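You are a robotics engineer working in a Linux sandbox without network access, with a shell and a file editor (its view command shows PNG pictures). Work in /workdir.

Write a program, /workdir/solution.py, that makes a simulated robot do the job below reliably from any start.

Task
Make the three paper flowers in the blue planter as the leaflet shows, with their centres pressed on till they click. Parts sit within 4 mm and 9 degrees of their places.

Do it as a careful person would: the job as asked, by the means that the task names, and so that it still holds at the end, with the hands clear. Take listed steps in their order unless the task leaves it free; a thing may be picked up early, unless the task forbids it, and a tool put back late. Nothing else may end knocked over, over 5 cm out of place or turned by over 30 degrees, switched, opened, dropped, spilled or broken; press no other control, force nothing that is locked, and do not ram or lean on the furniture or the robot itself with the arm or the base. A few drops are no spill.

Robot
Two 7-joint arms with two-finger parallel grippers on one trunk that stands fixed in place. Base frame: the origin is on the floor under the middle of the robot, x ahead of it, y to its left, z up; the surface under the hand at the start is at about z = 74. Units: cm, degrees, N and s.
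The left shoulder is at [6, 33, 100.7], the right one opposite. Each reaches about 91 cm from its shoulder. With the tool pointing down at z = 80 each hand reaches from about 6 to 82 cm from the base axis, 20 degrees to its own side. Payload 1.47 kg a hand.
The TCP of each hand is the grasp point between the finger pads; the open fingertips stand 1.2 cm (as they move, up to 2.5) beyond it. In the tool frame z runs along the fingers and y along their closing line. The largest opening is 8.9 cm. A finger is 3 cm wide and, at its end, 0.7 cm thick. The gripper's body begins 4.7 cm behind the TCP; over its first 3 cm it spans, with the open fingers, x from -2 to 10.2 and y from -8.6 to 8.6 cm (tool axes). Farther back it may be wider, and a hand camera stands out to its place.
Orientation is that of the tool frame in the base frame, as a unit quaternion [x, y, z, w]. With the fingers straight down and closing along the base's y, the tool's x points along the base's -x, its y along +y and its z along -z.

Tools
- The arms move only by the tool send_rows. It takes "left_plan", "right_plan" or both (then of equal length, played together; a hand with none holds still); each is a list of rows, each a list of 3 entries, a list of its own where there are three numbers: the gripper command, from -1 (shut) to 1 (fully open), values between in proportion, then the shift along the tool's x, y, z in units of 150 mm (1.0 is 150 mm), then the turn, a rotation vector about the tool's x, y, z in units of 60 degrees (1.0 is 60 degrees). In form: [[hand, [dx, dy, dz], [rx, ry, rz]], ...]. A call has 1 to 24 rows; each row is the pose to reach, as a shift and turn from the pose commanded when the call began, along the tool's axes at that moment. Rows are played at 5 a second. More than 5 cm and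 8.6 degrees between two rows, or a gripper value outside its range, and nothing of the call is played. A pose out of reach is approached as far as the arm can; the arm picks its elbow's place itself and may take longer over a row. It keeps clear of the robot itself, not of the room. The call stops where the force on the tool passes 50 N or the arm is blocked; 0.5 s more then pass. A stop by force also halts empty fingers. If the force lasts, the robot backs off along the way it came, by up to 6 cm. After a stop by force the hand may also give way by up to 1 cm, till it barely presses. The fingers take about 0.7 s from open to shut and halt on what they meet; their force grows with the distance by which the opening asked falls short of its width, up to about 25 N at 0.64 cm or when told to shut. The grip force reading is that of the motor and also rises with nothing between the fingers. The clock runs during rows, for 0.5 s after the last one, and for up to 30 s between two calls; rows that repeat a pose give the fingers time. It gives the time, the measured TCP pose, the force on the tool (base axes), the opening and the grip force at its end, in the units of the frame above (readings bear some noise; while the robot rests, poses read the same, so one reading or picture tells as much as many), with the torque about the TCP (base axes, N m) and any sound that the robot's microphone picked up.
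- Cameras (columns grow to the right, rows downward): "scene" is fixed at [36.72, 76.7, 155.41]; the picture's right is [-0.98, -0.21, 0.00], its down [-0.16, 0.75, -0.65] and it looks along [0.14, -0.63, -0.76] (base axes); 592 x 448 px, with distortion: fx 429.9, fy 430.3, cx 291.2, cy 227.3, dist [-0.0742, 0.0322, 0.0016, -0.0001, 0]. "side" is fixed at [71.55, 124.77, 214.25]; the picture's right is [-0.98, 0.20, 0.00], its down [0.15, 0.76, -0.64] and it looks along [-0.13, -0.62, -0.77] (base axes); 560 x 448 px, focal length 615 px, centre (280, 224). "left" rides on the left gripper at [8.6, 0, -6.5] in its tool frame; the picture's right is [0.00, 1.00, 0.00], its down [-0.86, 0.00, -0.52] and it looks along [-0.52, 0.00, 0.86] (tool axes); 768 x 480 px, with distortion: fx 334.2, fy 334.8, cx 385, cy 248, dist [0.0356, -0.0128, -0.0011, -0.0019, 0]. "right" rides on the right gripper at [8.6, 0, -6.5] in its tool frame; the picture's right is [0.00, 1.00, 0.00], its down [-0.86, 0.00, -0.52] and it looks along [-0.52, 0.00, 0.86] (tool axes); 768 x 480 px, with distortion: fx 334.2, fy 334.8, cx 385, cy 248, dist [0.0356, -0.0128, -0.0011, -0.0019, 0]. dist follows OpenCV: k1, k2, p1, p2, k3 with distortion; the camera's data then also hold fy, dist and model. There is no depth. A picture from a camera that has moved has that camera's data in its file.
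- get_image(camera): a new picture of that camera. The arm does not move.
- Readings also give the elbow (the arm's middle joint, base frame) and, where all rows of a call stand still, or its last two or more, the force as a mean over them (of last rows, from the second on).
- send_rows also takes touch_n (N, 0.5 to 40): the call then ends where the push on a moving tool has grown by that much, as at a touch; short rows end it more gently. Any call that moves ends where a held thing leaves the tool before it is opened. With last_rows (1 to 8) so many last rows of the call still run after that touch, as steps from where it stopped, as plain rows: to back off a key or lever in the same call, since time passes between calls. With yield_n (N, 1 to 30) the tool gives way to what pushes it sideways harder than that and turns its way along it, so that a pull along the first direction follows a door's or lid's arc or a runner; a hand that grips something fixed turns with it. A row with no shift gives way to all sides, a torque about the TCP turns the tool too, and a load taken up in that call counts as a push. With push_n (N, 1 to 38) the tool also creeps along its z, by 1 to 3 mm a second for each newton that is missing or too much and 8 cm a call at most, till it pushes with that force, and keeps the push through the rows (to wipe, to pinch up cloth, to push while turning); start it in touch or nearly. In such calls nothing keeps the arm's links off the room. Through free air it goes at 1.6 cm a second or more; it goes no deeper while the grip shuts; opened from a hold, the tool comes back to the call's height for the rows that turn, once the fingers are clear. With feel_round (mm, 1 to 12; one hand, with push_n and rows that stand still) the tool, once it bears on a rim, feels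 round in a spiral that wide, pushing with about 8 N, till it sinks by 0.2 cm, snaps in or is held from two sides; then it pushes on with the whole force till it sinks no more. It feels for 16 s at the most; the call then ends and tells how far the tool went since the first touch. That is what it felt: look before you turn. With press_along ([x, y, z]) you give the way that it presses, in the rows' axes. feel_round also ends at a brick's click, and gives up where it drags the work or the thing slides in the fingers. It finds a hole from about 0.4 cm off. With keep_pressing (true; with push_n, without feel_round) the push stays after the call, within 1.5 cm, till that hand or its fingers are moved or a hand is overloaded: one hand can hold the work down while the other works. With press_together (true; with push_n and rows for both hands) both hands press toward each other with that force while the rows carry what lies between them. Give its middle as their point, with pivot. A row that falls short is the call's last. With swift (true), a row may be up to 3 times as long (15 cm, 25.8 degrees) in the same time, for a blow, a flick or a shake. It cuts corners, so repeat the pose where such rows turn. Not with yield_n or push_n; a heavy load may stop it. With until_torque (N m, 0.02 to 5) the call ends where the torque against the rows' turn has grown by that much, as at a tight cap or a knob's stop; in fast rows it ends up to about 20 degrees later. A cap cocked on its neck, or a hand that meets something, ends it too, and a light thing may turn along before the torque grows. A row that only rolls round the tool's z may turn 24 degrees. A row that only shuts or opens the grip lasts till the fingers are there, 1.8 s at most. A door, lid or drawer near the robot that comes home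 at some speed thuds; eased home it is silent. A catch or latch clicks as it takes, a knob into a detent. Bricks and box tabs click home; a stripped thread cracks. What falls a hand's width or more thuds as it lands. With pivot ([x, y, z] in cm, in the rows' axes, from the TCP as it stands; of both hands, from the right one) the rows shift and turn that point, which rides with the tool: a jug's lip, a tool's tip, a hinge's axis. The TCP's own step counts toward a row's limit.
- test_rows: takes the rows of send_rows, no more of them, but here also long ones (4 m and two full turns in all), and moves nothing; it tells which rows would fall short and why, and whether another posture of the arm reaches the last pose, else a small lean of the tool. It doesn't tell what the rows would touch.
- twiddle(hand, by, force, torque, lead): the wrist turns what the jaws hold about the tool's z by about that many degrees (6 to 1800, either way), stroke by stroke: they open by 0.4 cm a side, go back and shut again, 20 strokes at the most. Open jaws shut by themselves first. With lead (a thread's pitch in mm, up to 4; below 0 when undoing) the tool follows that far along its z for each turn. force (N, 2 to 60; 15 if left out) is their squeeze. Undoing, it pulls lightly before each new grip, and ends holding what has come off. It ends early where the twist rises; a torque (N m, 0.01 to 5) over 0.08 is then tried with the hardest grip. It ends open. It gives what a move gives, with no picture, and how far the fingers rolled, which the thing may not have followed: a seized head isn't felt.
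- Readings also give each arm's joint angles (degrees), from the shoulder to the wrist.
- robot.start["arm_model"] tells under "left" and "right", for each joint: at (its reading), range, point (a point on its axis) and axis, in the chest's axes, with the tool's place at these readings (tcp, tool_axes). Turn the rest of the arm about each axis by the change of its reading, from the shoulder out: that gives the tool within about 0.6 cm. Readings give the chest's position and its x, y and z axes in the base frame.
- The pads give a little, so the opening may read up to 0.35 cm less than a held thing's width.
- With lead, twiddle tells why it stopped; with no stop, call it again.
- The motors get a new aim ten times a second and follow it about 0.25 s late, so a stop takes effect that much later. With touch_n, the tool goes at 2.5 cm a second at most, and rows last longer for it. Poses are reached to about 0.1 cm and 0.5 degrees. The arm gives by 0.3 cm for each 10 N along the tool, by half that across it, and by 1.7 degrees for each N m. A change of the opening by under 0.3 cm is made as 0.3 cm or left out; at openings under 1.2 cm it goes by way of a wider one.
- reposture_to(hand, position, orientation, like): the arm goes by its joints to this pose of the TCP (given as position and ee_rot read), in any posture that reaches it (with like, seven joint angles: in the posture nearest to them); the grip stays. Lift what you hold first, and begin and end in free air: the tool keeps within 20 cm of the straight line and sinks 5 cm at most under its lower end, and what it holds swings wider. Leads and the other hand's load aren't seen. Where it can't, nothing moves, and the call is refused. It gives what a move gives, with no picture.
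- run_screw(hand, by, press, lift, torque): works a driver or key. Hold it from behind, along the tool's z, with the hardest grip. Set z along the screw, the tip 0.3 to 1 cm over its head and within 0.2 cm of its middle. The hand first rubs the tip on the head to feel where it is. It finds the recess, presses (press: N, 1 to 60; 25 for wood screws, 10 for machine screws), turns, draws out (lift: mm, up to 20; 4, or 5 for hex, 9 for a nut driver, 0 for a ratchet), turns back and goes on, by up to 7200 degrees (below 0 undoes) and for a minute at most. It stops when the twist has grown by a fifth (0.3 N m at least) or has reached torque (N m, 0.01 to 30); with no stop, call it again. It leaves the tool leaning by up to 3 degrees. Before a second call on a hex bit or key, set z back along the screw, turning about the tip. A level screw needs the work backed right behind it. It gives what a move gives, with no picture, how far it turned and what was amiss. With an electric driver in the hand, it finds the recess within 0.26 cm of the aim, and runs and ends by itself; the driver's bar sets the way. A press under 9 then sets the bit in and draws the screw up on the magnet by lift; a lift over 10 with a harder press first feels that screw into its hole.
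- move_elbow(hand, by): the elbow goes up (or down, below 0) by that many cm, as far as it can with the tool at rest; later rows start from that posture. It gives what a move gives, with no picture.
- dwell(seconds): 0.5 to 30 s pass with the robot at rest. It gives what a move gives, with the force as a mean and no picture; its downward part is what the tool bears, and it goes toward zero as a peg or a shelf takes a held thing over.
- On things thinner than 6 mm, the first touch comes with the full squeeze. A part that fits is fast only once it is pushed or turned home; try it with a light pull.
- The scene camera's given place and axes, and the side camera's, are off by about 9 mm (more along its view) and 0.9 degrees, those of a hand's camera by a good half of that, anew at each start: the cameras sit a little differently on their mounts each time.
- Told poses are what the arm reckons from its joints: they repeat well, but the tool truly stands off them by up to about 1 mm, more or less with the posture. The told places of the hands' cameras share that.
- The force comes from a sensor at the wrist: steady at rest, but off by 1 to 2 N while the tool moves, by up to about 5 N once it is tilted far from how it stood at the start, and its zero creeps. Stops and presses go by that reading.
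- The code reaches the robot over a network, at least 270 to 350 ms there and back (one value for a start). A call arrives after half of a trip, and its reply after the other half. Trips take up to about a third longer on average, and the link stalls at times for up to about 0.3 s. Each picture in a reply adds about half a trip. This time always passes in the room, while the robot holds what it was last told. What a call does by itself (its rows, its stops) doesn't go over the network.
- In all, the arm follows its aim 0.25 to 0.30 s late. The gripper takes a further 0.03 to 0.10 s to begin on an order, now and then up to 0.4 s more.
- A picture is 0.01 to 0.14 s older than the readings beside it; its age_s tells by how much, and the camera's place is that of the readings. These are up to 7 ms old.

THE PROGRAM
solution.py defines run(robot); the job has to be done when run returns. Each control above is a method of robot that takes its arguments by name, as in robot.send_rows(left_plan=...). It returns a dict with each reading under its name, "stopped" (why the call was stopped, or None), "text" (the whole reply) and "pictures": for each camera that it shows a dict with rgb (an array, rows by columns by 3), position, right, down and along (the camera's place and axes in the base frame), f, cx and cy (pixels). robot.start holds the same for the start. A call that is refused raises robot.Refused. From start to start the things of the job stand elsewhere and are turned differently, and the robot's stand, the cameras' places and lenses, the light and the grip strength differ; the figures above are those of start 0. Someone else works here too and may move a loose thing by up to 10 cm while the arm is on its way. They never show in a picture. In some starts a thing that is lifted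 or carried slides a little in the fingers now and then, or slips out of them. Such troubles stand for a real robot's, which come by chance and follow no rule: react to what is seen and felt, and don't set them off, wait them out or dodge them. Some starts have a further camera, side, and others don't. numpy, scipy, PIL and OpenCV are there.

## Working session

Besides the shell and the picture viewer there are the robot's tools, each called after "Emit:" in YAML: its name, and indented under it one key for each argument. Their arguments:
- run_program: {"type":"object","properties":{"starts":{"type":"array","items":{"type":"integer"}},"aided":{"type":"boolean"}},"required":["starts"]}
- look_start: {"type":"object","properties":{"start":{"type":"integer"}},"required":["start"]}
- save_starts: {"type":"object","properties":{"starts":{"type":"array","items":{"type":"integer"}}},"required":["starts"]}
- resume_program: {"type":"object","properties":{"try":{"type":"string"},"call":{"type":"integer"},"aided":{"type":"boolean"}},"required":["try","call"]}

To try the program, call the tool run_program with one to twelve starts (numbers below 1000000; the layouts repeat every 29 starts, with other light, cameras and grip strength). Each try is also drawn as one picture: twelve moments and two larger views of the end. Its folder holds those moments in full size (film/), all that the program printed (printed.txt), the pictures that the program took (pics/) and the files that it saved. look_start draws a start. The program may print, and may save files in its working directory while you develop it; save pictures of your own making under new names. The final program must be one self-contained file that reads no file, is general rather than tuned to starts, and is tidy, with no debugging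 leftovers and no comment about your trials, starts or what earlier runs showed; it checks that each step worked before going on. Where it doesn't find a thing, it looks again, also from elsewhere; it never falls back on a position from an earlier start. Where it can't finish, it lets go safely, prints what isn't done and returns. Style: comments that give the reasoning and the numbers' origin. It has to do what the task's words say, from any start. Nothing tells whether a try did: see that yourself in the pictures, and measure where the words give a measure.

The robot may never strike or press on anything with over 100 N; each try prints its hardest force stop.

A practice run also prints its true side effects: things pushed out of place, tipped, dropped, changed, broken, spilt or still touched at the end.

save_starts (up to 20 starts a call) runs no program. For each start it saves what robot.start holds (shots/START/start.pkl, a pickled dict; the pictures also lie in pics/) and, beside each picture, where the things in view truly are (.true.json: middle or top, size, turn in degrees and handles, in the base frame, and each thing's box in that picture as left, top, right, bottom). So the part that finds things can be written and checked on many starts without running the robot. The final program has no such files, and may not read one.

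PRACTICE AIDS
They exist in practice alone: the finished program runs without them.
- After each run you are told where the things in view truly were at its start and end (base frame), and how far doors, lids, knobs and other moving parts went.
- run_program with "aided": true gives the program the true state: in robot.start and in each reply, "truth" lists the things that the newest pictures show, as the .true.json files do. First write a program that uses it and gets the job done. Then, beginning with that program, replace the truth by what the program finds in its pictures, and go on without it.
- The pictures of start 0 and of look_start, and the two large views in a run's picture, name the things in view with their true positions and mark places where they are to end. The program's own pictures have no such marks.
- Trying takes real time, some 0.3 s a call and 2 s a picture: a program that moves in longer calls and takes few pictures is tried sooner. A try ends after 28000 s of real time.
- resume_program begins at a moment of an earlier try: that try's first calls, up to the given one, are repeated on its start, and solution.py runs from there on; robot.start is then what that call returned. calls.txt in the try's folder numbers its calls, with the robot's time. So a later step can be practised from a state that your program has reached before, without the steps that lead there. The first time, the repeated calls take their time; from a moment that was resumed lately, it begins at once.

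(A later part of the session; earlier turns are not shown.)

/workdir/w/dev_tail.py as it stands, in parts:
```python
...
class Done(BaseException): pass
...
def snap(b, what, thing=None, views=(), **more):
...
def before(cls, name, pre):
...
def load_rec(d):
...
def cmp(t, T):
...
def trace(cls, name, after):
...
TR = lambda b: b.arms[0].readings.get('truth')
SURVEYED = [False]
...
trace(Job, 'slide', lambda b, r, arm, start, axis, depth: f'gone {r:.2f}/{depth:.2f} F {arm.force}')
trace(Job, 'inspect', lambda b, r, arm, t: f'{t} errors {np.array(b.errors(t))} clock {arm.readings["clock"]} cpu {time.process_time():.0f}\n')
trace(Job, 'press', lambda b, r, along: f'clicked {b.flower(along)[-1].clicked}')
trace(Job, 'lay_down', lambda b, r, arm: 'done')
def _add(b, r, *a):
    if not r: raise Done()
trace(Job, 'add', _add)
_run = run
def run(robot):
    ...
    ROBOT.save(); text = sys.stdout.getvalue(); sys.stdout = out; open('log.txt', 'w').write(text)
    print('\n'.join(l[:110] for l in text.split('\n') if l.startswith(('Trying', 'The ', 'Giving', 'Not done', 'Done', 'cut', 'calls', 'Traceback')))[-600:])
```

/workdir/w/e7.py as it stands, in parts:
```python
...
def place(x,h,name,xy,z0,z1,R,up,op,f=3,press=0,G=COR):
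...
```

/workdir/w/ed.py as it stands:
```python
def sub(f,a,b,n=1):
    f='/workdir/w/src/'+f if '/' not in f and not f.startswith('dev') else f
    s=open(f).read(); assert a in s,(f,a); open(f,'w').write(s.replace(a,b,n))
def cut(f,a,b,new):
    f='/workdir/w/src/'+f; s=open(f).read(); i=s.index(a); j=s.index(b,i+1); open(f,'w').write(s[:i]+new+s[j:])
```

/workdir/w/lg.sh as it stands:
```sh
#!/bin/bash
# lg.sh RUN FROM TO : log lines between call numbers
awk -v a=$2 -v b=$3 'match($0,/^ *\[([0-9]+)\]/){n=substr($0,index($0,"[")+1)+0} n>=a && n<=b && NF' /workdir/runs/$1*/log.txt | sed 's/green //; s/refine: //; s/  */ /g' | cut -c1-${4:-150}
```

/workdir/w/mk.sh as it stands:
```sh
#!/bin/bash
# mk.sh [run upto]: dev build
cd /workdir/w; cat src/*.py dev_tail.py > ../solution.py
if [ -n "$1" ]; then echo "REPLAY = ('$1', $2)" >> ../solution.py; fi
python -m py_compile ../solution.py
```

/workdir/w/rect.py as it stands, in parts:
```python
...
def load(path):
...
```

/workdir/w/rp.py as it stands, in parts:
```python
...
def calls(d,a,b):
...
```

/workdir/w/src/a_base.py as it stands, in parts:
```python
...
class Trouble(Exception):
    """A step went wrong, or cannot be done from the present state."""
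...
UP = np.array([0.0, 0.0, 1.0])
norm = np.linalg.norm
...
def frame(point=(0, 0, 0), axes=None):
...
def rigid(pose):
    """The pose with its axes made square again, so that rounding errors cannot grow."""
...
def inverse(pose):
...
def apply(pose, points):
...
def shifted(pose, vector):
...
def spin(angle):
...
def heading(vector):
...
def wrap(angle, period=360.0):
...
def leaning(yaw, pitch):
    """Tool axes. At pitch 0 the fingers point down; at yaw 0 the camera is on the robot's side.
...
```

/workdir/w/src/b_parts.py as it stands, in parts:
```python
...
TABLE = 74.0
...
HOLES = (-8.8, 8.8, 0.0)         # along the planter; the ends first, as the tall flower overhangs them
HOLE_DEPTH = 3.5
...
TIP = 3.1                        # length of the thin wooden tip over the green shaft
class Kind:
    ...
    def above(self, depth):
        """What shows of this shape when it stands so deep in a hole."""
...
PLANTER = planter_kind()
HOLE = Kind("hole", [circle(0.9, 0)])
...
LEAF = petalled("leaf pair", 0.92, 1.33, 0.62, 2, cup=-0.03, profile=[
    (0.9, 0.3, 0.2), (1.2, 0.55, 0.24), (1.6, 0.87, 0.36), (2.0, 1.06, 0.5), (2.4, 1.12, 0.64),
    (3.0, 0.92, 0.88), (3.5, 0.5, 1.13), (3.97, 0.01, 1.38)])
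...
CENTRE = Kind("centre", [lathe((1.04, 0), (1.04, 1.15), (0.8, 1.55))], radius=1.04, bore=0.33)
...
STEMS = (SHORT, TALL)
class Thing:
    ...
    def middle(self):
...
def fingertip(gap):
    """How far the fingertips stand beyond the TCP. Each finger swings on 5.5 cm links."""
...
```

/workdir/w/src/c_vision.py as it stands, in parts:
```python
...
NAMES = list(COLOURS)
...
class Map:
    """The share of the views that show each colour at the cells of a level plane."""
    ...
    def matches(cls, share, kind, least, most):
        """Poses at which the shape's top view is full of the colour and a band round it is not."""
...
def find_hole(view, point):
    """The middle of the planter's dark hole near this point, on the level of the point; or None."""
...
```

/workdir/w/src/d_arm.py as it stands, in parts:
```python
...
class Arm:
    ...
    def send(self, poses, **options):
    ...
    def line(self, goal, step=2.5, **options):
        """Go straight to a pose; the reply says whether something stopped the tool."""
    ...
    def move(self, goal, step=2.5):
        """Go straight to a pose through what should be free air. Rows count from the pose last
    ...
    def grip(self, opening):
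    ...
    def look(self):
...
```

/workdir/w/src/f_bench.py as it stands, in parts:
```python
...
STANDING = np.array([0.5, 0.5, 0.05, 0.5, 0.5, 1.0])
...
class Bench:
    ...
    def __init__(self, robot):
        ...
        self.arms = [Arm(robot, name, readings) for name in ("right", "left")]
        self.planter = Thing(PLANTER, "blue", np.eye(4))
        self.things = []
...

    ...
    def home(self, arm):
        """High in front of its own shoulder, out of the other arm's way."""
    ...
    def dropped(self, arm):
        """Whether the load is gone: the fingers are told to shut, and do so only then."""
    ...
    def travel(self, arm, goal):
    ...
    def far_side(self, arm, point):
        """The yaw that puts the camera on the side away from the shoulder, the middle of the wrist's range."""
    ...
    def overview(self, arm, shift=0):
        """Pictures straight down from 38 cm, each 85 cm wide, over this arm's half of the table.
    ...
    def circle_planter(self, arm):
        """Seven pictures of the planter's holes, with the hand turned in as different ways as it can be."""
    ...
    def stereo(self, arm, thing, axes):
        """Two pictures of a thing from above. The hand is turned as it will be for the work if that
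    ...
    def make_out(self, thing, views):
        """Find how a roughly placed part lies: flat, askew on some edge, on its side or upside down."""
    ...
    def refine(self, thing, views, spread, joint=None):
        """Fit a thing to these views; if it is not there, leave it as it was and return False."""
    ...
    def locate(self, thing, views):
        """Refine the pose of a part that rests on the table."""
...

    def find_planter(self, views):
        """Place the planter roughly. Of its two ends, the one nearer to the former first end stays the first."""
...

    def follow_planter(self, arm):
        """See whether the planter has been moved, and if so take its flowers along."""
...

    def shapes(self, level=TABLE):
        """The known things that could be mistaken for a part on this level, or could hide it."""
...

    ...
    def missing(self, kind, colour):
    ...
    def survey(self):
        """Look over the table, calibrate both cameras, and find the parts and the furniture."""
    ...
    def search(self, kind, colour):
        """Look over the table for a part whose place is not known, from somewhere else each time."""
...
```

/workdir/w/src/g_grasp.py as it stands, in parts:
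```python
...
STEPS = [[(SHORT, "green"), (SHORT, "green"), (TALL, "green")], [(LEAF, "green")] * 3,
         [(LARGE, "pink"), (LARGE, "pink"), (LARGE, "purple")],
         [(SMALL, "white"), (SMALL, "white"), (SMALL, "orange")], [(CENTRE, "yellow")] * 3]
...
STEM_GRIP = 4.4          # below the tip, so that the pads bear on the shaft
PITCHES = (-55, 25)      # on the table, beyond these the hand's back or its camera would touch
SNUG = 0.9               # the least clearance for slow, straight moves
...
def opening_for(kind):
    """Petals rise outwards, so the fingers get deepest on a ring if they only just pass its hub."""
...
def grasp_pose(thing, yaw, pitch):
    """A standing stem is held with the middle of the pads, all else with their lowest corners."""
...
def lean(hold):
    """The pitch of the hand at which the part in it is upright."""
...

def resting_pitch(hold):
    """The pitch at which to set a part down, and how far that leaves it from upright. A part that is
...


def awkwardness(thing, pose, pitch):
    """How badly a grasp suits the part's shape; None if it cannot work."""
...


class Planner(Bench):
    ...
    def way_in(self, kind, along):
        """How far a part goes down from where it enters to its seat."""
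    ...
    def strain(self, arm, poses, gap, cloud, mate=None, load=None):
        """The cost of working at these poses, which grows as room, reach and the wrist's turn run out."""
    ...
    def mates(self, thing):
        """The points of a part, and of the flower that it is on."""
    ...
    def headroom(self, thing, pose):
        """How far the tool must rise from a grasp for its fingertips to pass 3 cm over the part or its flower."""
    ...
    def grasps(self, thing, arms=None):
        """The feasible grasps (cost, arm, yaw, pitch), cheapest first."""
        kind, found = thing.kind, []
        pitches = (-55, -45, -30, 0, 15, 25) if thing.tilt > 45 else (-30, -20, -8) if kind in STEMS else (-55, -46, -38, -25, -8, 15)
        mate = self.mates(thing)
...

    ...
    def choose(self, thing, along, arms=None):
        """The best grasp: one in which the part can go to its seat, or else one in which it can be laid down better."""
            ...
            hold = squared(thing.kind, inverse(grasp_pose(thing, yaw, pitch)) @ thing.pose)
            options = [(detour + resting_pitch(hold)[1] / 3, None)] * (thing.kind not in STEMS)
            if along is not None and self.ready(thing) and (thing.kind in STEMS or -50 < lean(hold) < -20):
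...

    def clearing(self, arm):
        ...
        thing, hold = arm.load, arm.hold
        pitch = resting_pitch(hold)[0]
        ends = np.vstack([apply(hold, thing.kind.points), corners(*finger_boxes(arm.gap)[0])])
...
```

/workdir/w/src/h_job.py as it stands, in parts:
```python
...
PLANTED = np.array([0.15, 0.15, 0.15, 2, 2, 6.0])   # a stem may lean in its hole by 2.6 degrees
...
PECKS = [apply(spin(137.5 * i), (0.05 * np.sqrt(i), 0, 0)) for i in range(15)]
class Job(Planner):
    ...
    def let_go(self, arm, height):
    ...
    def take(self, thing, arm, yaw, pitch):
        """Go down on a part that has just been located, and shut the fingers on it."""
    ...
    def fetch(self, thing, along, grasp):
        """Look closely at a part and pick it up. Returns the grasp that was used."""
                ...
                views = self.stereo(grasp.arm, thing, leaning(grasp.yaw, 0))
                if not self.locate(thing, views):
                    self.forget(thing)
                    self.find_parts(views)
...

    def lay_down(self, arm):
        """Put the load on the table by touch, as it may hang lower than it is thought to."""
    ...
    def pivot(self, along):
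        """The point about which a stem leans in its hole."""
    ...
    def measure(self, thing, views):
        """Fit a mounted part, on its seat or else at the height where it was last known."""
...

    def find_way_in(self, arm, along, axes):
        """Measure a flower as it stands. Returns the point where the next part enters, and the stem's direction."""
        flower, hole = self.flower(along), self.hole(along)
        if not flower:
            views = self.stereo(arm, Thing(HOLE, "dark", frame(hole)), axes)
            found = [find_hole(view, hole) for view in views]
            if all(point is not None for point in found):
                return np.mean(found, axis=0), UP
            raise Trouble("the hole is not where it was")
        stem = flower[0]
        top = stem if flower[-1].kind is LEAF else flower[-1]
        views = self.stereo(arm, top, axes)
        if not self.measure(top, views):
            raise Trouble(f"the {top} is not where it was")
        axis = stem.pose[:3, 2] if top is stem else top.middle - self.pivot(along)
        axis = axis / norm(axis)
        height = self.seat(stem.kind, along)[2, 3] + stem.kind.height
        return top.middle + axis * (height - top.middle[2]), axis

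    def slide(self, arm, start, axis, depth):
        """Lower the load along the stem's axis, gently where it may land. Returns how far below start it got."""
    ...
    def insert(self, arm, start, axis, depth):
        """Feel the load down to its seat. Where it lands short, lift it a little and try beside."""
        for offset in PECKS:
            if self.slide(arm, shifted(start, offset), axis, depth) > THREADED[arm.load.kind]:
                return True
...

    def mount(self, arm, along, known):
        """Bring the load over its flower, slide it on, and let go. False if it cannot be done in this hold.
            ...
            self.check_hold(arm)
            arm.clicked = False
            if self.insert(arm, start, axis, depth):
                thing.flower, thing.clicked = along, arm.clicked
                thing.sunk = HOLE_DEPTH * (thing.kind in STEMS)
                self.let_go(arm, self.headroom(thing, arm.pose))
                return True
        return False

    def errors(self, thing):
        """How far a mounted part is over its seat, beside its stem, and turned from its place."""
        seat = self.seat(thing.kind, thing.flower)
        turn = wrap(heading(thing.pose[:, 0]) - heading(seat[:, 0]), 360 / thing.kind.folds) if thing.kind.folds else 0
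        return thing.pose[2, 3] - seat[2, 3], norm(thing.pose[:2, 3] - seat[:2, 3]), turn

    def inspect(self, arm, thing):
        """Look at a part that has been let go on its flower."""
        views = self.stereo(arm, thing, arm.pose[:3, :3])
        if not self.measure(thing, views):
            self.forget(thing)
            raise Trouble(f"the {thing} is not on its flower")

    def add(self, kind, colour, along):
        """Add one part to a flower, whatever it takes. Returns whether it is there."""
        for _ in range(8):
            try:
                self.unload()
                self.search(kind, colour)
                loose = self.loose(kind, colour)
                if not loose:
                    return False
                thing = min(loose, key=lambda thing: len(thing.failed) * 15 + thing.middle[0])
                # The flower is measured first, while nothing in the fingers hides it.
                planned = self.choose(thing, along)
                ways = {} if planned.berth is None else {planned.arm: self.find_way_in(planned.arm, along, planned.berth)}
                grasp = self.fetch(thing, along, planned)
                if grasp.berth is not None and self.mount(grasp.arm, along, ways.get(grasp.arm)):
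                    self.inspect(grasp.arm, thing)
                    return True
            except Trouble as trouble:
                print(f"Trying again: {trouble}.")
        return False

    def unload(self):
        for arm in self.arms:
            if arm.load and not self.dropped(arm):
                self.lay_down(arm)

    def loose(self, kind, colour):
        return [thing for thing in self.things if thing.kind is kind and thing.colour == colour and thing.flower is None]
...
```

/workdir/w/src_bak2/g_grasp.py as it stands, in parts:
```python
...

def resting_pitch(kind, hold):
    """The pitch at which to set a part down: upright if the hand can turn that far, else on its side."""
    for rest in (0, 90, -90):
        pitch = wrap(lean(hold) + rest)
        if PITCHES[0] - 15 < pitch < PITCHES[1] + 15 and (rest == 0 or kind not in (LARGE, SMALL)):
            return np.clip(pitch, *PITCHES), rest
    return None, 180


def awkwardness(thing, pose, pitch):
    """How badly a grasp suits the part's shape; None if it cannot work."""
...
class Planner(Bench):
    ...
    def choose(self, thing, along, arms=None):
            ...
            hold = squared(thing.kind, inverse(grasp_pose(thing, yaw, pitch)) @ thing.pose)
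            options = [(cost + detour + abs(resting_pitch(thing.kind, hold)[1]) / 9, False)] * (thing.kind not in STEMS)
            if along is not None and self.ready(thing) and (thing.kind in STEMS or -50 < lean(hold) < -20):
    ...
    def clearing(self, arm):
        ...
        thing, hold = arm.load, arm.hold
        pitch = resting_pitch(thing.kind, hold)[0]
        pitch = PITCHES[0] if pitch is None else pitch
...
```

```bash
cd /workdir/w; python - <<'E'
from ed import *
sub('h_job.py','''                if not self.locate(thing, views):
                    self.forget(thing)''','''                sure = self.locate(thing, views) and thing.misfit < 0.1 and thing.kind is not CENTRE
                if not (sure or self.locate(thing, views) if thing.sunk else sure or self.make_out(thing, views)):
                    self.forget(thing)''')
sub('h_job.py','''                sure = self.locate(thing, views) and thing.misfit < 0.1 and thing.kind is not CENTRE
                if not (sure or self.locate(thing, views) if thing.sunk else sure or self.make_out(thing, views)):
''','''                found = self.locate(thing, views)
                if not thing.sunk and (thing.misfit > 0.1 or thing.kind is CENTRE):   # it may lie another way up
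                    found = self.make_out(thing, views)
                if not found:
''')
s=open('src/h_job.py').read(); i=s.index('    def errors(self')
open('src/h_job.py','w').write(s[:i]+'''    def errors(self, thing):
        """How far a mounted part is over its seat, beside it, and turned from its place."""
        seat = self.seat(thing.kind, thing.flower)
        turn = wrap(heading(thing.pose[:, 0]) - heading(seat[:, 0]), 360 / thing.kind.folds) if thing.kind.folds else 0
        return thing.pose[2, 3] - seat[2, 3], norm(thing.pose[:2, 3] - seat[:2, 3]), turn

    def seated(self, thing, margin=1.0):
        """Whether a part is down and turned right, within this share of the task's 4 mm and 9 degrees."""
        height, _, turn = self.errors(thing)
        return height < 0.4 * margin + 0.2 * (thing.kind is CENTRE and not thing.clicked) and abs(turn) < 9 * margin

    def inspect(self, arm, thing, axes):
        """Look at a part on its flower."""
        if not self.measure(thing, self.stereo(arm, thing, axes)):
            self.forget(thing)
            raise Trouble(f"the {thing} is not on its flower")

    def fell_home(self, kind, colour, along):
        """Whether a lost part is on its flower after all, having slipped out over it."""
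        seat = self.seat(kind, along)
        thing = Thing(kind, colour, seat)
        thing.flower, thing.sunk = along, HOLE_DEPTH * (kind in STEMS)
        arm = self.nearest(seat[:3, 3])
        views, fits = self.stereo(arm, thing, leaning(self.far_side(arm, seat[:3, 3]), 0)), []
        heights = [0.0] + [TIP + thing.kind.height * 0 + self.way_in(kind, along) - 2 * TIP] * (kind is LEAF)
        for height, turn in itertools.product(heights, np.arange(0, 360 / kind.folds, 15) if kind.folds else [0]):
            thing.pose = shifted(seat, UP * height) @ spin(turn)
            if self.refine(thing, views, PLANTED, frame(self.pivot(along))):
                fits.append((thing.misfit, thing.pose))
        if fits:
            thing.pose = min(fits, key=lambda found: found[0])[1]
            self.things.append(thing)
        return bool(fits)

    def nearest(self, point):
        return min(self.arms, key=lambda arm: norm(arm.shoulder - point) + 8 * (norm(arm.pose - self.home(arm)) < 1))

    def add(self, kind, colour, along):
        """Make one attempt at adding a part to a flower."""
        if self.missing(kind, colour) and self.fell_home(kind, colour, along):
            return
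        self.search(kind, colour)
        loose = [thing for thing in self.things if (thing.kind, thing.colour, thing.flower) == (kind, colour, None)]
        if not loose:
            raise Trouble(f"no {colour} {kind.name} is in sight")
        thing = min(loose, key=lambda thing: len(thing.failed) * 15 + thing.middle[0])
        # The flower is measured first, while nothing in the fingers hides it.
        planned = self.choose(thing, along)
        ways = {} if planned.berth is None else {planned.arm: self.find_way_in(planned.arm, along, planned.berth)}
        grasp = self.fetch(thing, along, planned)
        if grasp.berth is not None and self.mount(grasp.arm, along, ways.get(grasp.arm)):
            self.inspect(grasp.arm, thing, grasp.arm.pose[:3, :3])

    def adjust(self, thing):
        """Take hold of a part on its flower, lift it a little, turn it towards its place and lower it."""
        kind, along = thing.kind, thing.flower
        turn = np.clip(-self.errors(thing)[2], -30, 30)
        cloud = {arm: self.cloud(arm, self.flower(along)) for arm in self.arms}
        for _, arm, yaw, pitch in self.grasps(thing):
            poses = [shifted(grasp_pose(thing, yaw + turn, pitch), UP * rise) for rise in (0, self.way_in(kind, along) + 2)]
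            if self.strain(arm, poses, opening_for(kind), cloud[arm], self.mates(thing)) < np.inf:
                break
        else:
            raise Trouble(f"no way to take hold of the {thing} on its flower")
        arm.grip(opening_for(kind))
        self.inspect(arm, thing, leaning(yaw, 0))
        axis = thing.pose[:3, 2]
        start = frame(thing.pose[:3, 3] + axis * (self.way_in(kind, along) - self.errors(thing)[0]), thing.pose[:3, :3])
        start = start @ spin(np.clip(-self.errors(thing)[2], -30, 30))
        self.take(thing, arm, yaw, pitch)
        arm.move(shifted(arm.pose, 0.25 * axis), 0.1)
        thing.flower = None
        if self.insert(arm, start, axis, self.way_in(kind, along)):
            self.release(arm, along)
            self.inspect(arm, thing, arm.pose[:3, :3])

    def press(self, along):
        """Push a centre straight down with the shut fingertips, harder step by step, till it clicks.
        A stem has play in its hole, so the fingertips also draw the flower upright and keep it so."""
        centre = self.flower(along)[-1]
        options = []
        for arm, yaw in itertools.product(self.arms, range(0, 360, 15)):
            pose = frame(centre.middle + UP * (CENTRE.height / 2 + fingertip(0)), leaning(yaw, 0))
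            cost = self.strain(arm, [pose, shifted(pose, 4 * UP)], 0, self.cloud(arm, self.flower(along)))
            options.append((cost + norm(centre.middle - arm.shoulder) / 30 + (arm is not self.nearest(centre.middle)), arm, yaw))
        cost, arm, yaw = min(options, key=lambda option: option[0])
        if cost == np.inf:
            raise Trouble("no room to press the centre")
        arm.grip(0)
        self.find_way_in(arm, along, leaning(yaw, 0))
        pose = frame(apply(centre.pose, UP * CENTRE.height) + UP * fingertip(0), leaning(yaw, 0))
        self.travel(arm, shifted(pose, 3 * UP))
        arm.look()
        arm.move(shifted(pose, 0.8 * UP))
        arm.clicked = centre.clicked
        if arm.line(shifted(pose, -0.6 * UP), 0.1, touch_n=2.0)["stopped"]:
            upright, given = (self.hole(along) - arm.pose[:3, 3]) * [1, 1, 0], np.zeros(3)
            arm.send([shifted(arm.pose, upright * part) for part in (0, 0, 0.25, 0.5, 0.75, 1, 1)], push_n=4)
            for force in (8, 13, 18, 23, 28, 33, 38, 38):
                if arm.clicked:
                    break
                # The arm gives sideways under the push. Each step takes that back, and the last call undoes it.
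                back = (self.hole(along) - arm.pose[:3, 3]) * [1.3, 1.3, 0]
                given += back
                arm.send([shifted(arm.pose, back)] * 8, push_n=force)
            arm.send([shifted(arm.pose, -given * min(row / 4, 1)) for row in range(1, 9)], push_n=1)
        centre.clicked = arm.clicked
        arm.move(shifted(arm.pose, 4 * UP), 0.5)
        self.inspect(arm, centre, pose[:3, :3])

    def unload(self):
        for arm in self.arms:
            if arm.load and not self.dropped(arm):
                self.lay_down(arm)

    def tasks(self):
        """What is left to do, in the leaflet's order, as (name, action). Parts are set right while they
        are on top, and to well within the tolerance, as the later steps may shift them a little."""
        for number, step in enumerate(STEPS):
            for along, (kind, colour) in zip(HOLES, step):
                flower = self.flower(along)
                if len(flower) == number:
                    yield (along, number), functools.partial(self.add, kind, colour, along)
                elif len(flower) == number + 1 and not self.seated(flower[-1], 0.6):
                    yield (along, number, "adjust"), functools.partial(self.adjust, flower[-1])
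        for along in HOLES:
            flower = self.flower(along)
            if len(flower) == len(STEPS) and (not flower[-1].clicked or self.errors(flower[-1])[1] > 0.22):
                yield (along, "press", "press"), functools.partial(self.press, along)

    def make_flowers(self):
        self.survey()
        tries = collections.Counter()
        while True:
            name, action = next(((name, action) for name, action in self.tasks() if tries[name] < (10 if len(name) == 2 else 4)), (None, None))
            if name is None:
                return
            tries[name] += 1
            try:
                self.unload()
                action()
                self.unload()
            except Trouble as trouble:
                print(f"Trying again: {trouble}.")

    def shortfalls(self):
        """Look at every part once more, and tell what is not as it should be."""
        for along, name in zip(HOLES, ("first end", "other end", "middle")):
            flower = self.flower(along)
            for kind, colour in [step[HOLES.index(along)] for step in STEPS[len(flower):]]:
                yield f"the {name} flower lacks its {colour} {kind.name}"
            for thing in flower:
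                if not self.seated(thing) or self.errors(thing)[1] > 0.4:
                    yield f"the {thing} of the {name} flower is out of place"
                elif thing.kind is CENTRE and not thing.clicked:
                    yield f"the centre of the {name} flower has not clicked"

    def stand_back(self):
        """Put down whatever is held, and take both hands away."""
        for action in [self.unload] + [functools.partial(self.park, arm) for arm in self.arms]:
            try:
                action()
            except Trouble as trouble:
                print(f"Cannot stand back fully: {trouble}.")


def run(robot):
    job = Job(robot)
    try:
        job.make_flowers()
    except Trouble as trouble:
        print(f"Giving up: {trouble}.")
    finally:
        job.stand_back()
    shortfalls = list(job.shortfalls())
    print("Not done: " + "; ".join(shortfalls) + "." if shortfalls else "Done: the three flowers are made.")
''')
sub('h_job.py','''            arm.clicked = False
            if self.insert(arm, start, axis, depth):
                thing.flower, thing.clicked = along, arm.clicked
                thing.sunk = HOLE_DEPTH * (thing.kind in STEMS)
                self.let_go(arm, self.headroom(thing, arm.pose))
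                return True
        return False
''','''            if self.insert(arm, start, axis, depth):
                self.release(arm, along)
                return True
        return False
''')
sub('h_job.py','''        for offset in PECKS:
            if self.slide''','''        arm.clicked = arm.load.clicked
        for offset in PECKS:
            if self.slide''')
sub('h_job.py','''    def mount(self''','''    def release(self, arm, along):
        """Leave the load on its flower."""
        thing = arm.load
        thing.flower, thing.clicked, thing.sunk = along, arm.clicked, HOLE_DEPTH * (thing.kind in STEMS)
        self.let_go(arm, self.headroom(thing, arm.pose))

    def mount(self''')
sub('h_job.py','''        heights = [0.0] + [TIP + thing.kind.height * 0 + self.way_in(kind, along) - 2 * TIP] * (kind is LEAF)
''','''        heights = [0.0] + [self.way_in(kind, along) - TIP] * (kind is LEAF)   # a leaf pair may rest on the shoulder
''')
cut('h_job.py','    def find_way_in(self','    def slide(self','''    def find_way_in(self, arm, along, axes):
        """Measure a flower as it stands. Returns the point where the next part enters, and the stem's direction."""
        flower, hole = self.flower(along), self.hole(along)
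        top = Thing(HOLE, "dark", frame(hole)) if not flower else flower[0] if flower[-1].kind is LEAF else flower[-1]
        views = self.stereo(arm, top, axes)
        if not flower:
            found = [find_hole(view, hole) for view in views]
            if all(point is not None for point in found):
                return np.mean(found, axis=0), UP
        elif self.measure(top, views):
            axis = top.pose[:3, 2] if top.kind in STEMS else top.middle - self.pivot(along)
            axis = axis / norm(axis)
            height = self.seat(flower[0].kind, along)[2, 3] + flower[0].kind.height
            return top.middle + axis * (height - top.middle[2]), axis
        if not self.follow_planter(arm) and flower:
            self.forget(top)
        raise Trouble(f"the {top} is not where it was")

''')
s=open('dev_tail.py').read()
s=s.replace("""def _add(b, r, *a):
    if not r: raise Done()
trace(Job, 'add', _add)
""","""trace(Job, 'fell_home', lambda b, r, *a: str(r))
trace(Bench, 'follow_planter', lambda b, r, *a: f'{r} {cmp(b.planter, TR(b))}')
trace(Bench, 'make_out', lambda b, r, t, views: SURVEYED[0] and f'{r} {cmp(t, TR(b))}')
before(Job, 'adjust', lambda b, t: (snap(b, 'add'), print('Adjusting', t, np.array(b.errors(t)))))
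before(Bench, 'make_out', lambda b, t, views: snap(b, 'make_out', t, views))
COUNT = collections.Counter()
def _add(b, kind, colour, along):
    COUNT[kind, along] += 1
    if COUNT[kind, along] > 7: raise Done()
before(Job, 'add', _add)
""").replace("('Trying', 'The ',","('Trying', 'Adjust', 'Cannot', 'The ',").replace("lambda b, r, arm, t: f'{t} errors","lambda b, r, arm, t, *a: f'{t} errors")
open('dev_tail.py','w').write(s)
E
./mk.sh 026_start2 661
```

```text
(no output)
```

Emit:
resume_program:
  try: "026_start2"
  call: 661
  aided: true

```text
start 2: the program ran to its end; ended at 1600 s after 243 calls; force stops 0; side effects: none; picture: runs/027_start2/film.png
truly, at the start (base frame, cm): flower planter middle [55.8, 11.6, 76.3], turned -86.0 degrees; short stem middle [54.9, 33.5, 81.6], turned 90.0 degrees; leaf pair middle [62.8, -25.5, 75.5], turned -54.0 degrees; large petal ring middle [42.7, 34.2, 74.7], turned 140.0 degrees; small petal ring middle [70.4, -10.3, 75.4], turned 161.0 degrees; tall stem middle [76.1, 33.5, 83.6], turned 90.0 degrees; leaf pair middle [68.1, -35.4, 74.7], turned -121.0 degrees; large petal ring middle [76.1, 44.5, 75.5], turned 90.0 degrees; small petal ring middle [57.0, -10.2, 75.4], turned -129.0 degrees; short stem middle [65.5, 33.5, 81.6], turned 90.0 degrees; leaf pair middle [77.9, -28.0, 75.2], turned -77.0 degrees; large petal ring middle [52.5, 46.8, 75.6], turned 137.0 degrees; small petal ring middle [78.9, -14.4, 75.4], turned -129.0 degrees; flower centre middle [62.5, -2.0, 75.2], turned 35.0 degrees; flower centre middle [63.6, 10.7, 74.8], turned -32.0 degrees; flower centre middle [70.6, 25.1, 74.8], turned -130.0 degrees
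truly, at the end (base frame, cm): flower planter middle [55.8, 11.6, 76.3], turned -86.0 degrees; leaf pair middle [56.3, 2.9, 81.2], turned 129.0 degrees; large petal ring middle [56.3, 2.8, 86.4], turned 93.0 degrees; small petal ring middle [56.3, 2.8, 87.5], turned -147.0 degrees; tall stem middle [56.0, 11.4, 84.0], turned 69.0 degrees; leaf pair middle [55.1, 20.3, 81.2], turned -51.0 degrees; large petal ring middle [56.2, 11.3, 90.4], turned 49.0 degrees; small petal ring middle [56.2, 11.3, 91.5], turned -146.0 degrees; short stem middle [55.2, 20.4, 82.0], turned 26.0 degrees; leaf pair middle [56.0, 11.5, 81.2], turned -46.0 degrees; large petal ring middle [55.2, 20.3, 86.4], turned 95.0 degrees; small petal ring middle [55.2, 20.4, 87.5], turned -27.0 degrees; flower centre middle [56.3, 2.8, 88.9], turned 66.0 degrees; flower centre middle [35.7, -1.2, 74.8], turned 21.0 degrees; flower centre middle [55.2, 20.4, 88.9], turned -160.0 degrees; stem board middle [65.4, 41.1, 75.8], turned -90.0 degrees
Trying again: the yellow centre is not where it was.
cut short
calls 904 cpu 41
```

```bash
cd /workdir/w; ./lg.sh 027 660 770 170
```

```text
[666] 2v yellow centre [56.38 2.83 88.21] y10 t0 mf 0.02 | err [ 0.08 -0.07 0.01] yaw 0 tilt 0
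[666] find_way_in: entry [56.38 2.83 88.8 ] less hole [0.02 0.04] axis [0. 0. 1.]
 [675] send_rows ["left joints allow a turn about the tool's z of: [170.0, -200.0]", 'heard: snap']
[681] 2v yellow centre [56.41 2.8 88.13] y10 t0 mf 0.03 | err [ 0.11 -0.1 0.03] yaw 0 tilt 0
[681] inspect: yellow centre errors [-0.07 0.05 0. ] clock 1172.2 cpu 1
[681] press: clicked True
[686] 2v yellow centre [55.25 20.33 88.25] y-52 t0 mf 0.03 | err [ 0.05 -0.07 0.05] yaw 0 tilt 0
[686] find_way_in: entry [55.25 20.33 88.8 ] less hole [ 0. -0.03] axis [ 0. -0. 1.]
 [694] send_rows ["left joints allow a turn about the tool's z of: [150.0, -210.0]", 'heard: snap']
[701] 2v yellow centre [55.28 20.32 88.11] y-50 t0 mf 0.04 | err [ 0.08 -0.08 0.01] yaw 0 tilt 0
[701] inspect: yellow centre errors [-0.09 0.05 0. ] clock 1206.3 cpu 2
[701] press: clicked True
[706] 2v FAILED yellow centre [55.81 11.58 92.2 ] y72 t0 mf 1.00 | err [-0.49 8.78 4.1 ] yaw 0 tilt 0
[718] 6v FAILED blue planter [55.7 14.1 74. ] y93 t0 mf 0.58 | err [-0.1 2.5 0.05] yaw -1 tilt 0
[718] follow_planter: False blue planter [55.81 11.58 74. ] y94 t0 mf 1.00 | err [ 0.01 -0.02 0.05] yaw -0 tilt 0
Trying again: the yellow centre is not where it was.
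[722] 2v FAILED yellow centre [55.81 11.58 92.2 ] y94 t0 mf 1.00 | err [-0.49 8.78 4.1 ] yaw 0 tilt 0
[722] fell_home: False
[733] 2v yellow centre [70.11 14.28 75.11] y-101 t90 mf 0.03 | err [ 0.12 -0.07 0.11] yaw 0 tilt 85
[733] make_out: True yellow centre [70.11 14.28 75.11] y-101 t90 mf 0.03 | err [ 0.12 -0.07 0.11] yaw 0 tilt 85
[733] choose: yellow centre [69. 14.] cost 35.4 left (150, 0) False
[738] 2v yellow centre [70.19 14.28 75.04] y-101 t90 mf 0.04 | err [ 0.2 -0.07 0.04] yaw 0 tilt 85
[738] 2v yellow centre [70.18 14.27 75.06] y-102 t90 mf 0.04 | err [ 0.19 -0.06 0.06] yaw 0 tilt 85
[738] make_out: True yellow centre [70.18 14.27 75.06] y-102 t90 mf 0.04 | err [ 0.19 -0.06 0.06] yaw 0 tilt 85
[738] choose: yellow centre [69. 14.] cost 35.3 left (150, 0) False
[740] 1v yellow centre [70.16 14.25 75.04] y-102 t90 mf 0.05 | err [ 0.18 -0.08 0.04] yaw 0 tilt 85
[744] take: gap 2.16 above plan 0.01 F [ 0.5 -0.1 0.7]
[746] 1v yellow centre [69.97 14.1 77.95] y-120 t89 mf 0.16 | err [ 0.07 -0. -0.05] yaw 0 tilt 85
[746] check_hold: waist [-0.13 -0.01 2.44] lean 89.6 roll 0.1 gap 2.16
[759] make_out: False yellow centre [38.34 -0.59 74.87] y-151 t64 mf 0.16 | err [ 1.68 -1.97 0.42] yaw 0 tilt 157
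[759] 2v yellow centre [36.3 2.04 75.61] y11 t180 mf 0.08 | err [-0. 0.03 0.01] yaw 0 tilt 157
[759] make_out: True yellow centre [36.3 2.04 75.61] y11 t180 mf 0.08 | err [-0. 0.03 0.01] yaw 0 tilt 157
[759] lay_down: done
[759] choose: yellow centre [36. 2.] cost 42.5 left (120, 25) False
[764] 2v yellow centre [36.28 2.05 75.53] y17 t180 mf 0.11 | err [-0.02 0.05 -0.07] yaw 0 tilt 157
[764] 2v yellow centre [36.28 2.05 75.51] y20 t180 mf 0.10 | err [-0.02 0.05 -0.09] yaw 0 tilt 157
[764] make_out: True yellow centre [36.28 2.05 75.51] y20 t180 mf 0.10 | err [-0.02 0.05 -0.09] yaw 0 tilt 157
[764] choose: yellow centre [36. 2.] cost 42.6 left (120, 25) False
[767] 1v yellow centre [36.2 2.25 75.47] y20 t179 mf 0.20 | err [-0.09 0.24 -0.13] yaw 0 tilt 157
```

```bash
cd /workdir/w; ./lg.sh 026 560 661 150 | grep -v "1v\|2v" | head -40; ./lg.sh 027 770 910 150 | grep -v "1v\|2v"; python - <<'E'
exec(open('rp.py').read())
R=load_rec('026_start2')
for i,(n,kw,r) in enumerate(R['log'],1+R['n0']):
    T=[u for u in r.get('truth') or [] if u['name']=='flower centre']
    if n=='get_image' and i>560: print(i,[(u['centre'],u['tilt']) for u in T])
E
```

```text
[627] choose: yellow centre [64. 11.] cost 6.9 left (60, -38) True
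[631] find_way_in: entry [55.85 11.62 92.8 ] less hole [0.05 0.04] axis [0. 0. 1.]
[638] choose: yellow centre [64. 11.] cost 6.7 left (60, -38) True
[644] take: gap 2.09 above plan -0.07 F [0.3 0.5 0.3]
[646] check_hold: waist [-0.87 -0.01 2.18] lean -38.1 roll 0.0 gap 2.09
[650] check_hold: waist [-0.83 0.02 2.2 ] lean -38.1 roll 0.0 gap 2.09
[652] check_hold: waist [-0.85 0.02 2.2 ] lean -38.1 roll 0.0 gap 2.09
[655] slide: gone 0.44/0.60 F [-0.1 -0.2 1.6]
[661] inspect: yellow centre errors [0.08 0.09 0. ] clock 1138.7 cpu 4
[771] take: gap 2.09 above plan 0.01 F [0.6 0.5 1.8]
[773] check_hold: waist [0.38 0.01 2.39] lean -153.8 roll -0.0 gap 2.09
[783] make_out: False yellow centre [37.34 -0.4 75.7 ] y118 t99 mf 0.11 | err [-1.77 -0.81 0.78] yaw 0 tilt 180
[783] make_out: True yellow centre [39.92 0.75 75.76] y12 t180 mf 0.06 | err [ 0.12 -0.04 0.16] yaw 0 tilt 180
[783] lay_down: done
[783] choose: yellow centre [40. 1.] cost 42.3 right (240, 25) False
[789] make_out: True yellow centre [39.9 0.74 75.8 ] y5 t180 mf 0.05 | err [ 0.1 -0.06 0.2 ] yaw 0 tilt 180
[789] choose: yellow centre [40. 1.] cost 42.2 right (240, 25) False
[796] take: gap 2.11 above plan 0.00 F [0.7 0.1 1.2]
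[798] check_hold: waist [0.22 0.15 2.55] lean -154.9 roll 0.0 gap 2.11
[808] make_out: True yellow centre [39.09 -0.49 75.69] y-96 t180 mf 0.04 | err [-0.01 -0.09 0.09] yaw 0 tilt 180
[808] lay_down: done
[808] choose: yellow centre [39. -0.] cost 42.4 left (135, 25) False
[814] make_out: True yellow centre [39.17 -0.45 75.77] y-93 t180 mf 0.01 | err [ 0.07 -0.05 0.17] yaw 0 tilt 180
[814] choose: yellow centre [39. -0.] cost 42.3 left (135, 25) False
[820] take: gap 2.04 above plan 0.03 F [0.5 0.3 1.5]
[822] check_hold: waist [ 0.2 -0.03 2.52] lean -154.6 roll 0.0 gap 2.04
[832] make_out: True yellow centre [39.21 0.7 75.71] y-94 t180 mf 0.05 | err [ 0.11 -0.09 0.11] yaw 0 tilt 180
[832] lay_down: done
[832] choose: yellow centre [39. 1.] cost 42.3 right (240, 25) False
[838] make_out: True yellow centre [39.16 0.76 75.63] y-98 t180 mf 0.06 | err [ 0.06 -0.03 0.03] yaw 0 tilt 180
[838] choose: yellow centre [39. 1.] cost 42.5 right (240, 25) False
[845] take: gap 2.09 above plan 0.07 F [0.7 0.2 1.3]
[847] check_hold: waist [0.31 0.17 2.56] lean -155.1 roll -0.0 gap 2.09
[857] make_out: True yellow centre [38.85 0.3 75.63] y-153 t180 mf 0.11 | err [-0.15 0. 0.03] yaw 0 tilt 157
[857] lay_down: done
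[857] choose: yellow centre [39. 0.] cost 42.4 left (135, 25) False
[863] make_out: True yellow centre [38.95 0.36 75.64] y-175 t180 mf 0.08 | err [-0.05 0.06 0.04] yaw 0 tilt 157
[863] choose: yellow centre [39. 0.] cost 42.4 left (135, 25) False
[869] take: gap 2.09 above plan -0.05 F [0.1 0.3 1.7]
[871] check_hold: waist [0.03 0.02 2.39] lean -153.5 roll -0.1 gap 2.09
[881] make_out: False yellow centre [37.36 -0.39 75.43] y-67 t98 mf 0.12 | err [-1.75 -0.5 0.52] yaw 0 tilt 180
[881] make_out: True yellow centre [39.93 0.5 75.72] y15 t180 mf 0.06 | err [ 0.14 -0. 0.12] yaw 0 tilt 180
[881] lay_down: done
[881] choose: yellow centre [40. 0.] cost 42.3 left (135, 25) False
[886] make_out: True yellow centre [39.95 0.51 75.77] y29 t180 mf 0.03 | err [0.15 0.01 0.17] yaw 0 tilt 180
[886] choose: yellow centre [40. 1.] cost 42.3 left (135, 25) False
[892] take: gap 2.09 above plan -0.01 F [0.1 0.4 1.4]
[894] check_hold: waist [ 0.19 -0.04 2.56] lean -154.7 roll -0.0 gap 2.09
 [897] STOP send_rows stopped in row 10 (left hand): the held thing left the tool; the commanded pose is now the measured one
[903] make_out: False yellow centre [37.35 -0.36 77.63] y117 t100 mf 0.19 | err [2.33 1.24 2.7 ] yaw 0 tilt 0
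[903] make_out: True yellow centre [35.81 -1.21 74.1 ] y1 t0 mf 0.02 | err [ 0.11 -0.01 0.1 ] yaw 0 tilt 0
[903] lay_down: done
cut short
calls 904 cpu 41
629 [([56.3, 2.9, 89.0], 0), ([63.6, 10.7, 74.8], 0), ([55.2, 20.4, 89.0], 0)]
631 [([56.3, 2.9, 89.0], 0), ([63.6, 10.7, 74.8], 0), ([55.2, 20.4, 89.0], 0)]
635 [([56.3, 2.9, 89.0], 0), ([63.6, 10.7, 74.8], 0), ([55.2, 20.4, 89.0], 0)]
638 [([56.3, 2.9, 89.0], 0), ([63.6, 10.7, 74.8], 0), ([55.2, 20.4, 89.0], 0)]
640 [([56.3, 2.9, 89.0], 0), ([63.6, 10.7, 74.8], 0), ([55.2, 20.4, 89.0], 0)]
646 [([56.3, 2.9, 89.0], 0), ([63.6, 10.7, 77.8], 0), ([55.2, 20.4, 89.0], 0)]
650 [([56.3, 2.9, 89.0], 0), ([55.9, 11.8, 95.9], 0), ([55.2, 20.4, 89.0], 0)]
652 [([56.3, 2.9, 89.0], 0), ([55.7, 11.7, 94.3], 0), ([55.2, 20.4, 89.0], 0)]
659 [([56.3, 2.9, 89.0], 0), ([55.8, 11.7, 93.0], 0), ([55.2, 20.4, 89.0], 0)]
661 [([56.3, 2.9, 89.0], 0), ([55.8, 11.7, 93.0], 0), ([55.2, 20.4, 89.0], 0)]
664 [([56.3, 2.9, 89.0], 0), ([55.8, 11.7, 93.0], 0), ([55.2, 20.4, 89.0], 0)]
```

```bash
cd /workdir/w; python - <<'E'
exec(open('rp.py').read())
R=load_rec('027_start2')
for i,(n,kw,r) in enumerate(R['log'],1+R['n0']):
    T=[u for u in r.get('truth') or [] if u['name'] in('flower centre','tall stem')]
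    if n=='get_image' and i<710: print(i,[(u['centre'],u['tilt']) for u in T])
calls('027_start2',662,706)
E
```

```text
664 [([56.0, 11.4, 84.0], 2), ([56.3, 2.9, 89.0], 0), ([69.2, 14.5, 75.0], 85), ([55.2, 20.4, 89.0], 0)]
666 [([56.0, 11.4, 84.0], 2), ([56.3, 2.9, 89.0], 0), ([69.2, 14.5, 75.0], 85), ([55.2, 20.4, 89.0], 0)]
669 [([56.0, 11.4, 84.0], 2), ([56.3, 2.9, 89.0], 0), ([69.2, 14.5, 75.0], 85), ([55.2, 20.4, 89.0], 0)]
679 [([56.0, 11.4, 84.0], 2), ([56.3, 2.9, 88.9], 0), ([69.2, 14.5, 75.0], 85), ([55.2, 20.4, 89.0], 0)]
681 [([56.0, 11.4, 84.0], 2), ([56.3, 2.9, 88.9], 0), ([69.2, 14.5, 75.0], 85), ([55.2, 20.4, 89.0], 0)]
684 [([56.0, 11.4, 84.0], 2), ([56.3, 2.9, 88.9], 0), ([69.2, 14.5, 75.0], 85), ([55.2, 20.4, 89.0], 0)]
686 [([56.0, 11.4, 84.0], 2), ([56.3, 2.9, 88.9], 0), ([69.2, 14.5, 75.0], 85), ([55.2, 20.4, 89.0], 0)]
688 [([56.0, 11.4, 84.0], 2), ([56.3, 2.9, 88.9], 0), ([69.2, 14.5, 75.0], 85), ([55.2, 20.4, 89.0], 0)]
699 [([56.0, 11.4, 84.0], 2), ([56.3, 2.8, 88.9], 0), ([69.2, 14.5, 75.0], 85), ([55.2, 20.4, 88.9], 0)]
701 [([56.0, 11.4, 84.0], 2), ([56.3, 2.8, 88.9], 0), ([69.2, 14.5, 75.0], 85), ([55.2, 20.4, 88.9], 0)]
704 [([56.0, 11.4, 84.0], 2), ([56.3, 2.8, 88.9], 0), ([69.2, 14.5, 75.0], 85), ([55.2, 20.4, 88.9], 0)]
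706 [([56.0, 11.4, 84.0], 2), ([56.3, 2.8, 88.9], 0), ([69.2, 14.5, 75.0], 85), ([55.2, 20.4, 88.9], 0)]
708 [([56.0, 11.4, 84.0], 2), ([56.3, 2.8, 88.9], 0), ([69.2, 14.5, 75.0], 85), ([55.2, 20.4, 88.9], 0)]
662 send_rows left 2 {} [48.24, 9.08, 99.49] J [21, -17, 9, 144, 19, 19, -22] F [-0.2, 0.0, -0.4] gap 0.0  
663 send_rows left 4 {} [48.42, 1.43, 95.46] J [27, -4, 10, 138, 23, 12, -28] F [0.1, 0.1, -0.2] gap 0.0  
664 get_image 727_left.png
665 send_rows left 6 {} [59.3, 7.7, 95.8] J [21, 7, 4, 123, 35, 20, -51] F [-0.4, -0.1, 0.1] gap 0.0  
666 get_image 729_left.png
667 send_rows left 2 {} [59.26, 7.74, 98.72] J [21, 4, 3, 122, 31, 24, -46] F [-0.1, 0.0, -0.6] gap 0.0  
668 reposture_to left 0 {'like': [31.0, 23.4, 0.0, 88.6, -0.0, 68.0, -14.1]} [56.27, 2.81, 95.23] J [31, 23, 0, 89, 0, 68, -14] F [0.3, 0.1, 0.4] gap 0.0  
669 get_image 732_left.png
670 send_rows left 1 {} [56.28, 2.95, 93.05] J [31, 24, 0, 91, 0, 65, -14] F [0.6, -0.3, 0.5] gap 0.0  
671 send_rows left 15 {'touch_n': 2.0} [56.31, 2.92, 92.21] J [31, 24, 0, 92, 0, 64, -14] F [0.5, -0.1, 1.3] gap 0.0 stopped in row 12  
672 send_rows left 7 {'push_n': 4} [56.31, 2.91, 92.19] J [31, 24, 0, 92, 0, 63, -14] F [0.2, 0.0, 4.1] gap 0.0  
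673 send_rows left 8 {'push_n': 8} [56.39, 2.83, 92.15] J [31, 24, 0, 92, 0, 63, -14] F [0.4, 0.0, 8.2] gap 0.0  
674 send_rows left 8 {'push_n': 13} [56.26, 2.89, 92.17] J [31, 24, 0, 93, 0, 62, -14] F [0.4, -0.2, 12.5] gap 0.0  
675 send_rows left 8 {'push_n': 18} [56.44, 2.82, 92.02] J [31, 24, 0, 93, 0, 62, -14] F [0.3, -0.3, 18.2] gap 0.0  snap
676 send_rows left 8 {'push_n': 1} [56.26, 2.92, 92.11] J [31, 24, 0, 92, 0, 63, -14] F [0.5, 0.0, 0.9] gap 0.0  
677 send_rows left 9 {} [56.28, 2.98, 96.13] J [31, 23, 0, 88, 0, 69, -14] F [0.1, -0.1, 0.4] gap 0.0  
678 send_rows left 6 {} [59.38, 7.72, 96.04] J [19, 7, 5, 123, 33, 21, -49] F [-0.2, 0.0, -0.1] gap 0.0  
679 get_image 742_left.png
680 send_rows left 5 {} [48.54, 1.53, 95.82] J [25, -5, 12, 138, 24, 12, -29] F [-0.2, -0.1, -0.5] gap 0.0  
681 get_image 744_left.png
682 send_rows left 2 {} [48.56, 1.54, 95.87] J [25, -5, 12, 138, 25, 13, -30] F [-0.4, -0.1, -0.1] gap 0.0  
683 send_rows left 7 {} [50.09, 17.32, 95.5] J [23, -15, -6, 146, 41, 22, -62] F [-0.1, -0.3, -0.1] gap 0.0  
684 get_image 747_left.png
685 send_rows left 6 {} [56.38, 28.27, 95.43] J [18, -5, -19, 134, 45, 33, -80] F [-0.6, -0.6, -0.2] gap 0.0  
686 get_image 749_left.png
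687 reposture_to left 0 {'like': [14.5, 8.1, 0.0, 109.7, -0.0, 62.3, -30.6]} [55.2, 20.48, 95.2] J [14, 8, 0, 110, 0, 62, -31] F [0.5, 0.0, 0.5] gap 0.0  
688 get_image 751_left.png
689 send_rows left 1 {} [55.18, 20.38, 93.15] J [15, 9, 0, 112, 0, 59, -30] F [0.1, 0.2, 0.5] gap 0.0  
690 send_rows left 16 {'touch_n': 2.0} [55.22, 20.39, 92.21] J [14, 10, 0, 112, 0, 58, -31] F [0.1, -0.1, 1.0] gap 0.0 stopped in row 13  
691 send_rows left 7 {'push_n': 4} [55.15, 20.5, 92.19] J [14, 10, 0, 113, 0, 58, -31] F [0.3, 0.0, 4.2] gap 0.0  
692 send_rows left 8 {'push_n': 8} [55.26, 20.43, 92.17] J [14, 10, 0, 113, 0, 58, -31] F [0.1, -0.1, 7.6] gap 0.0  
693 send_rows left 8 {'push_n': 13} [55.31, 20.44, 92.14] J [14, 10, 0, 113, 0, 57, -31] F [0.1, 0.1, 13.0] gap 0.0  
694 send_rows left 8 {'push_n': 18} [55.3, 20.4, 92.04] J [14, 10, 0, 113, 0, 56, -31] F [0.4, 0.1, 16.3] gap 0.0  snap
695 send_rows left 8 {'push_n': 1} [55.07, 20.52, 92.13] J [14, 10, 0, 113, 0, 58, -31] F [0.1, 0.2, 0.9] gap 0.0  
696 send_rows left 8 {} [55.13, 20.53, 96.15] J [14, 8, 0, 109, 0, 64, -31] F [0.1, 0.0, 0.2] gap 0.0  
697 reposture_to left 0 {'like': [17.4, -17.7, -1.3, 142.8, 35.3, 28.0, -56.5]} [50.33, 17.37, 99.09] J [17, -18, -1, 143, 35, 28, -56] F [-0.2, 0.0, -0.2] gap 0.0  
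698 send_rows left 2 {} [50.37, 17.38, 96.08] J [19, -15, -2, 145, 41, 24, -62] F [-0.2, -0.2, -0.3] gap 0.0  
699 get_image 763_left.png
700 send_rows left 5 {} [56.61, 28.15, 95.83] J [14, -5, -15, 133, 45, 35, -80] F [0.3, 0.0, -0.1] gap 0.0  
701 get_image 765_left.png
702 send_rows left 2 {} [56.58, 28.1, 95.81] J [14, -5, -15, 133, 44, 34, -80] F [0.1, 0.3, -0.2] gap 0.0  
703 send_rows left 4 {} [55.1, 19.59, 99.96] J [13, -12, 1, 138, 25, 22, -36] F [0.1, 0.0, 0.0] gap 0.0  
704 get_image 768_left.png
705 send_rows left 5 {} [51.89, 7.51, 100.09] J [12, -10, 17, 137, 10, 18, -8] F [0.1, -0.1, -0.1] gap 0.0  
706 get_image 770_left.png
```

```bash
cd /workdir/w; python - <<'E'
from ed import *
sub('g_grasp.py','PITCHES = (-55, 25) ','PITCHES = (-58, 32) ')
cut('g_grasp.py','def resting_pitch(','def awkwardness(','''def resting_pitch(kind, hold):
    """The pitch at which to set a part down, and how far that leaves it from upright. A part that is
    let go within 35 degrees of upright falls on its foot; else it is turned as far as the hand can."""
    left = lean(hold) - np.clip(lean(hold), *PITCHES)
    if kind is CENTRE and 35 < abs(left) < 85:   # from there it would tumble over, but on its side it stays put
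        left = 85 * np.sign(left)
    return lean(hold) - left, abs(left)


''')
sub('g_grasp.py','resting_pitch(hold)[1]','resting_pitch(thing.kind, hold)[1]')
sub('g_grasp.py','resting_pitch(hold)[0]','resting_pitch(thing.kind, hold)[0]')
sub('g_grasp.py','(-55, -45, -30, 0, 15, 25) if','(PITCHES[0], -45, -30, 0, 15, PITCHES[1]) if')
cut('f_bench.py','    def find_planter(self','    def shapes(self','''    def place_planter(self, pose):
        """Set the planter level on the table at this pose, with its flowers."""
        change = frame((*pose[:2, 3], TABLE)) @ spin(heading(pose[:, 0])) @ inverse(self.planter.pose)
        for thing in [self.planter] + [thing for thing in self.things if thing.flower is not None]:
            thing.pose = rigid(change @ thing.pose)

    def find_planter(self, views):
        """Place the planter roughly. Only blue and wood have a vote, as flowers may stand over it."""
        votes = Map(views, TABLE + PLANTER.height).votes
        blue, wood = votes[NAMES.index("blue")], votes[NAMES.index("wood")]
        for pose in Map.matches(blue / (blue + wood + 0.1), PLANTER, 0.3, 1):
            self.place_planter(pose @ spin(180 * (pose[:, 0] @ self.planter.pose[:, 0] < 0)))
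            return True
        return False

    def follow_planter(self, arm):
        """See whether the planter has been moved, by the outline of its top."""
        before, views = self.planter.pose, self.circle_planter(arm)
        found = self.find_planter(views + self.overview(arm))
        for _ in range(2):   # the flowers that mask it are better placed the second time
            top = Thing(PLANTER.above(PLANTER.height), "blue", self.planter.pose)
            self.planter.colour = None
            found = found and self.refine(top, views, STANDING * [2, 2, 1, 0.1, 0.1, 5])
            self.planter.colour = "blue"
            self.place_planter(top.pose)
        if found and np.abs(apply(self.planter.pose, PLANTER.points) - apply(before, PLANTER.points)).max() > 0.3:
            print("The planter has been moved.")
            return True
        self.place_planter(before)
        return False

''')
sub('f_bench.py','''            self.planter.colour = None
''','')
sub('f_bench.py','''            self.planter.colour = "blue"
''','')
sub('f_bench.py','self.planter = Thing(PLANTER, "blue", np.eye(4))','self.planter = Thing(PLANTER, "pale blue", np.eye(4))')
E
./mk.sh
```

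```text
(no output)
```

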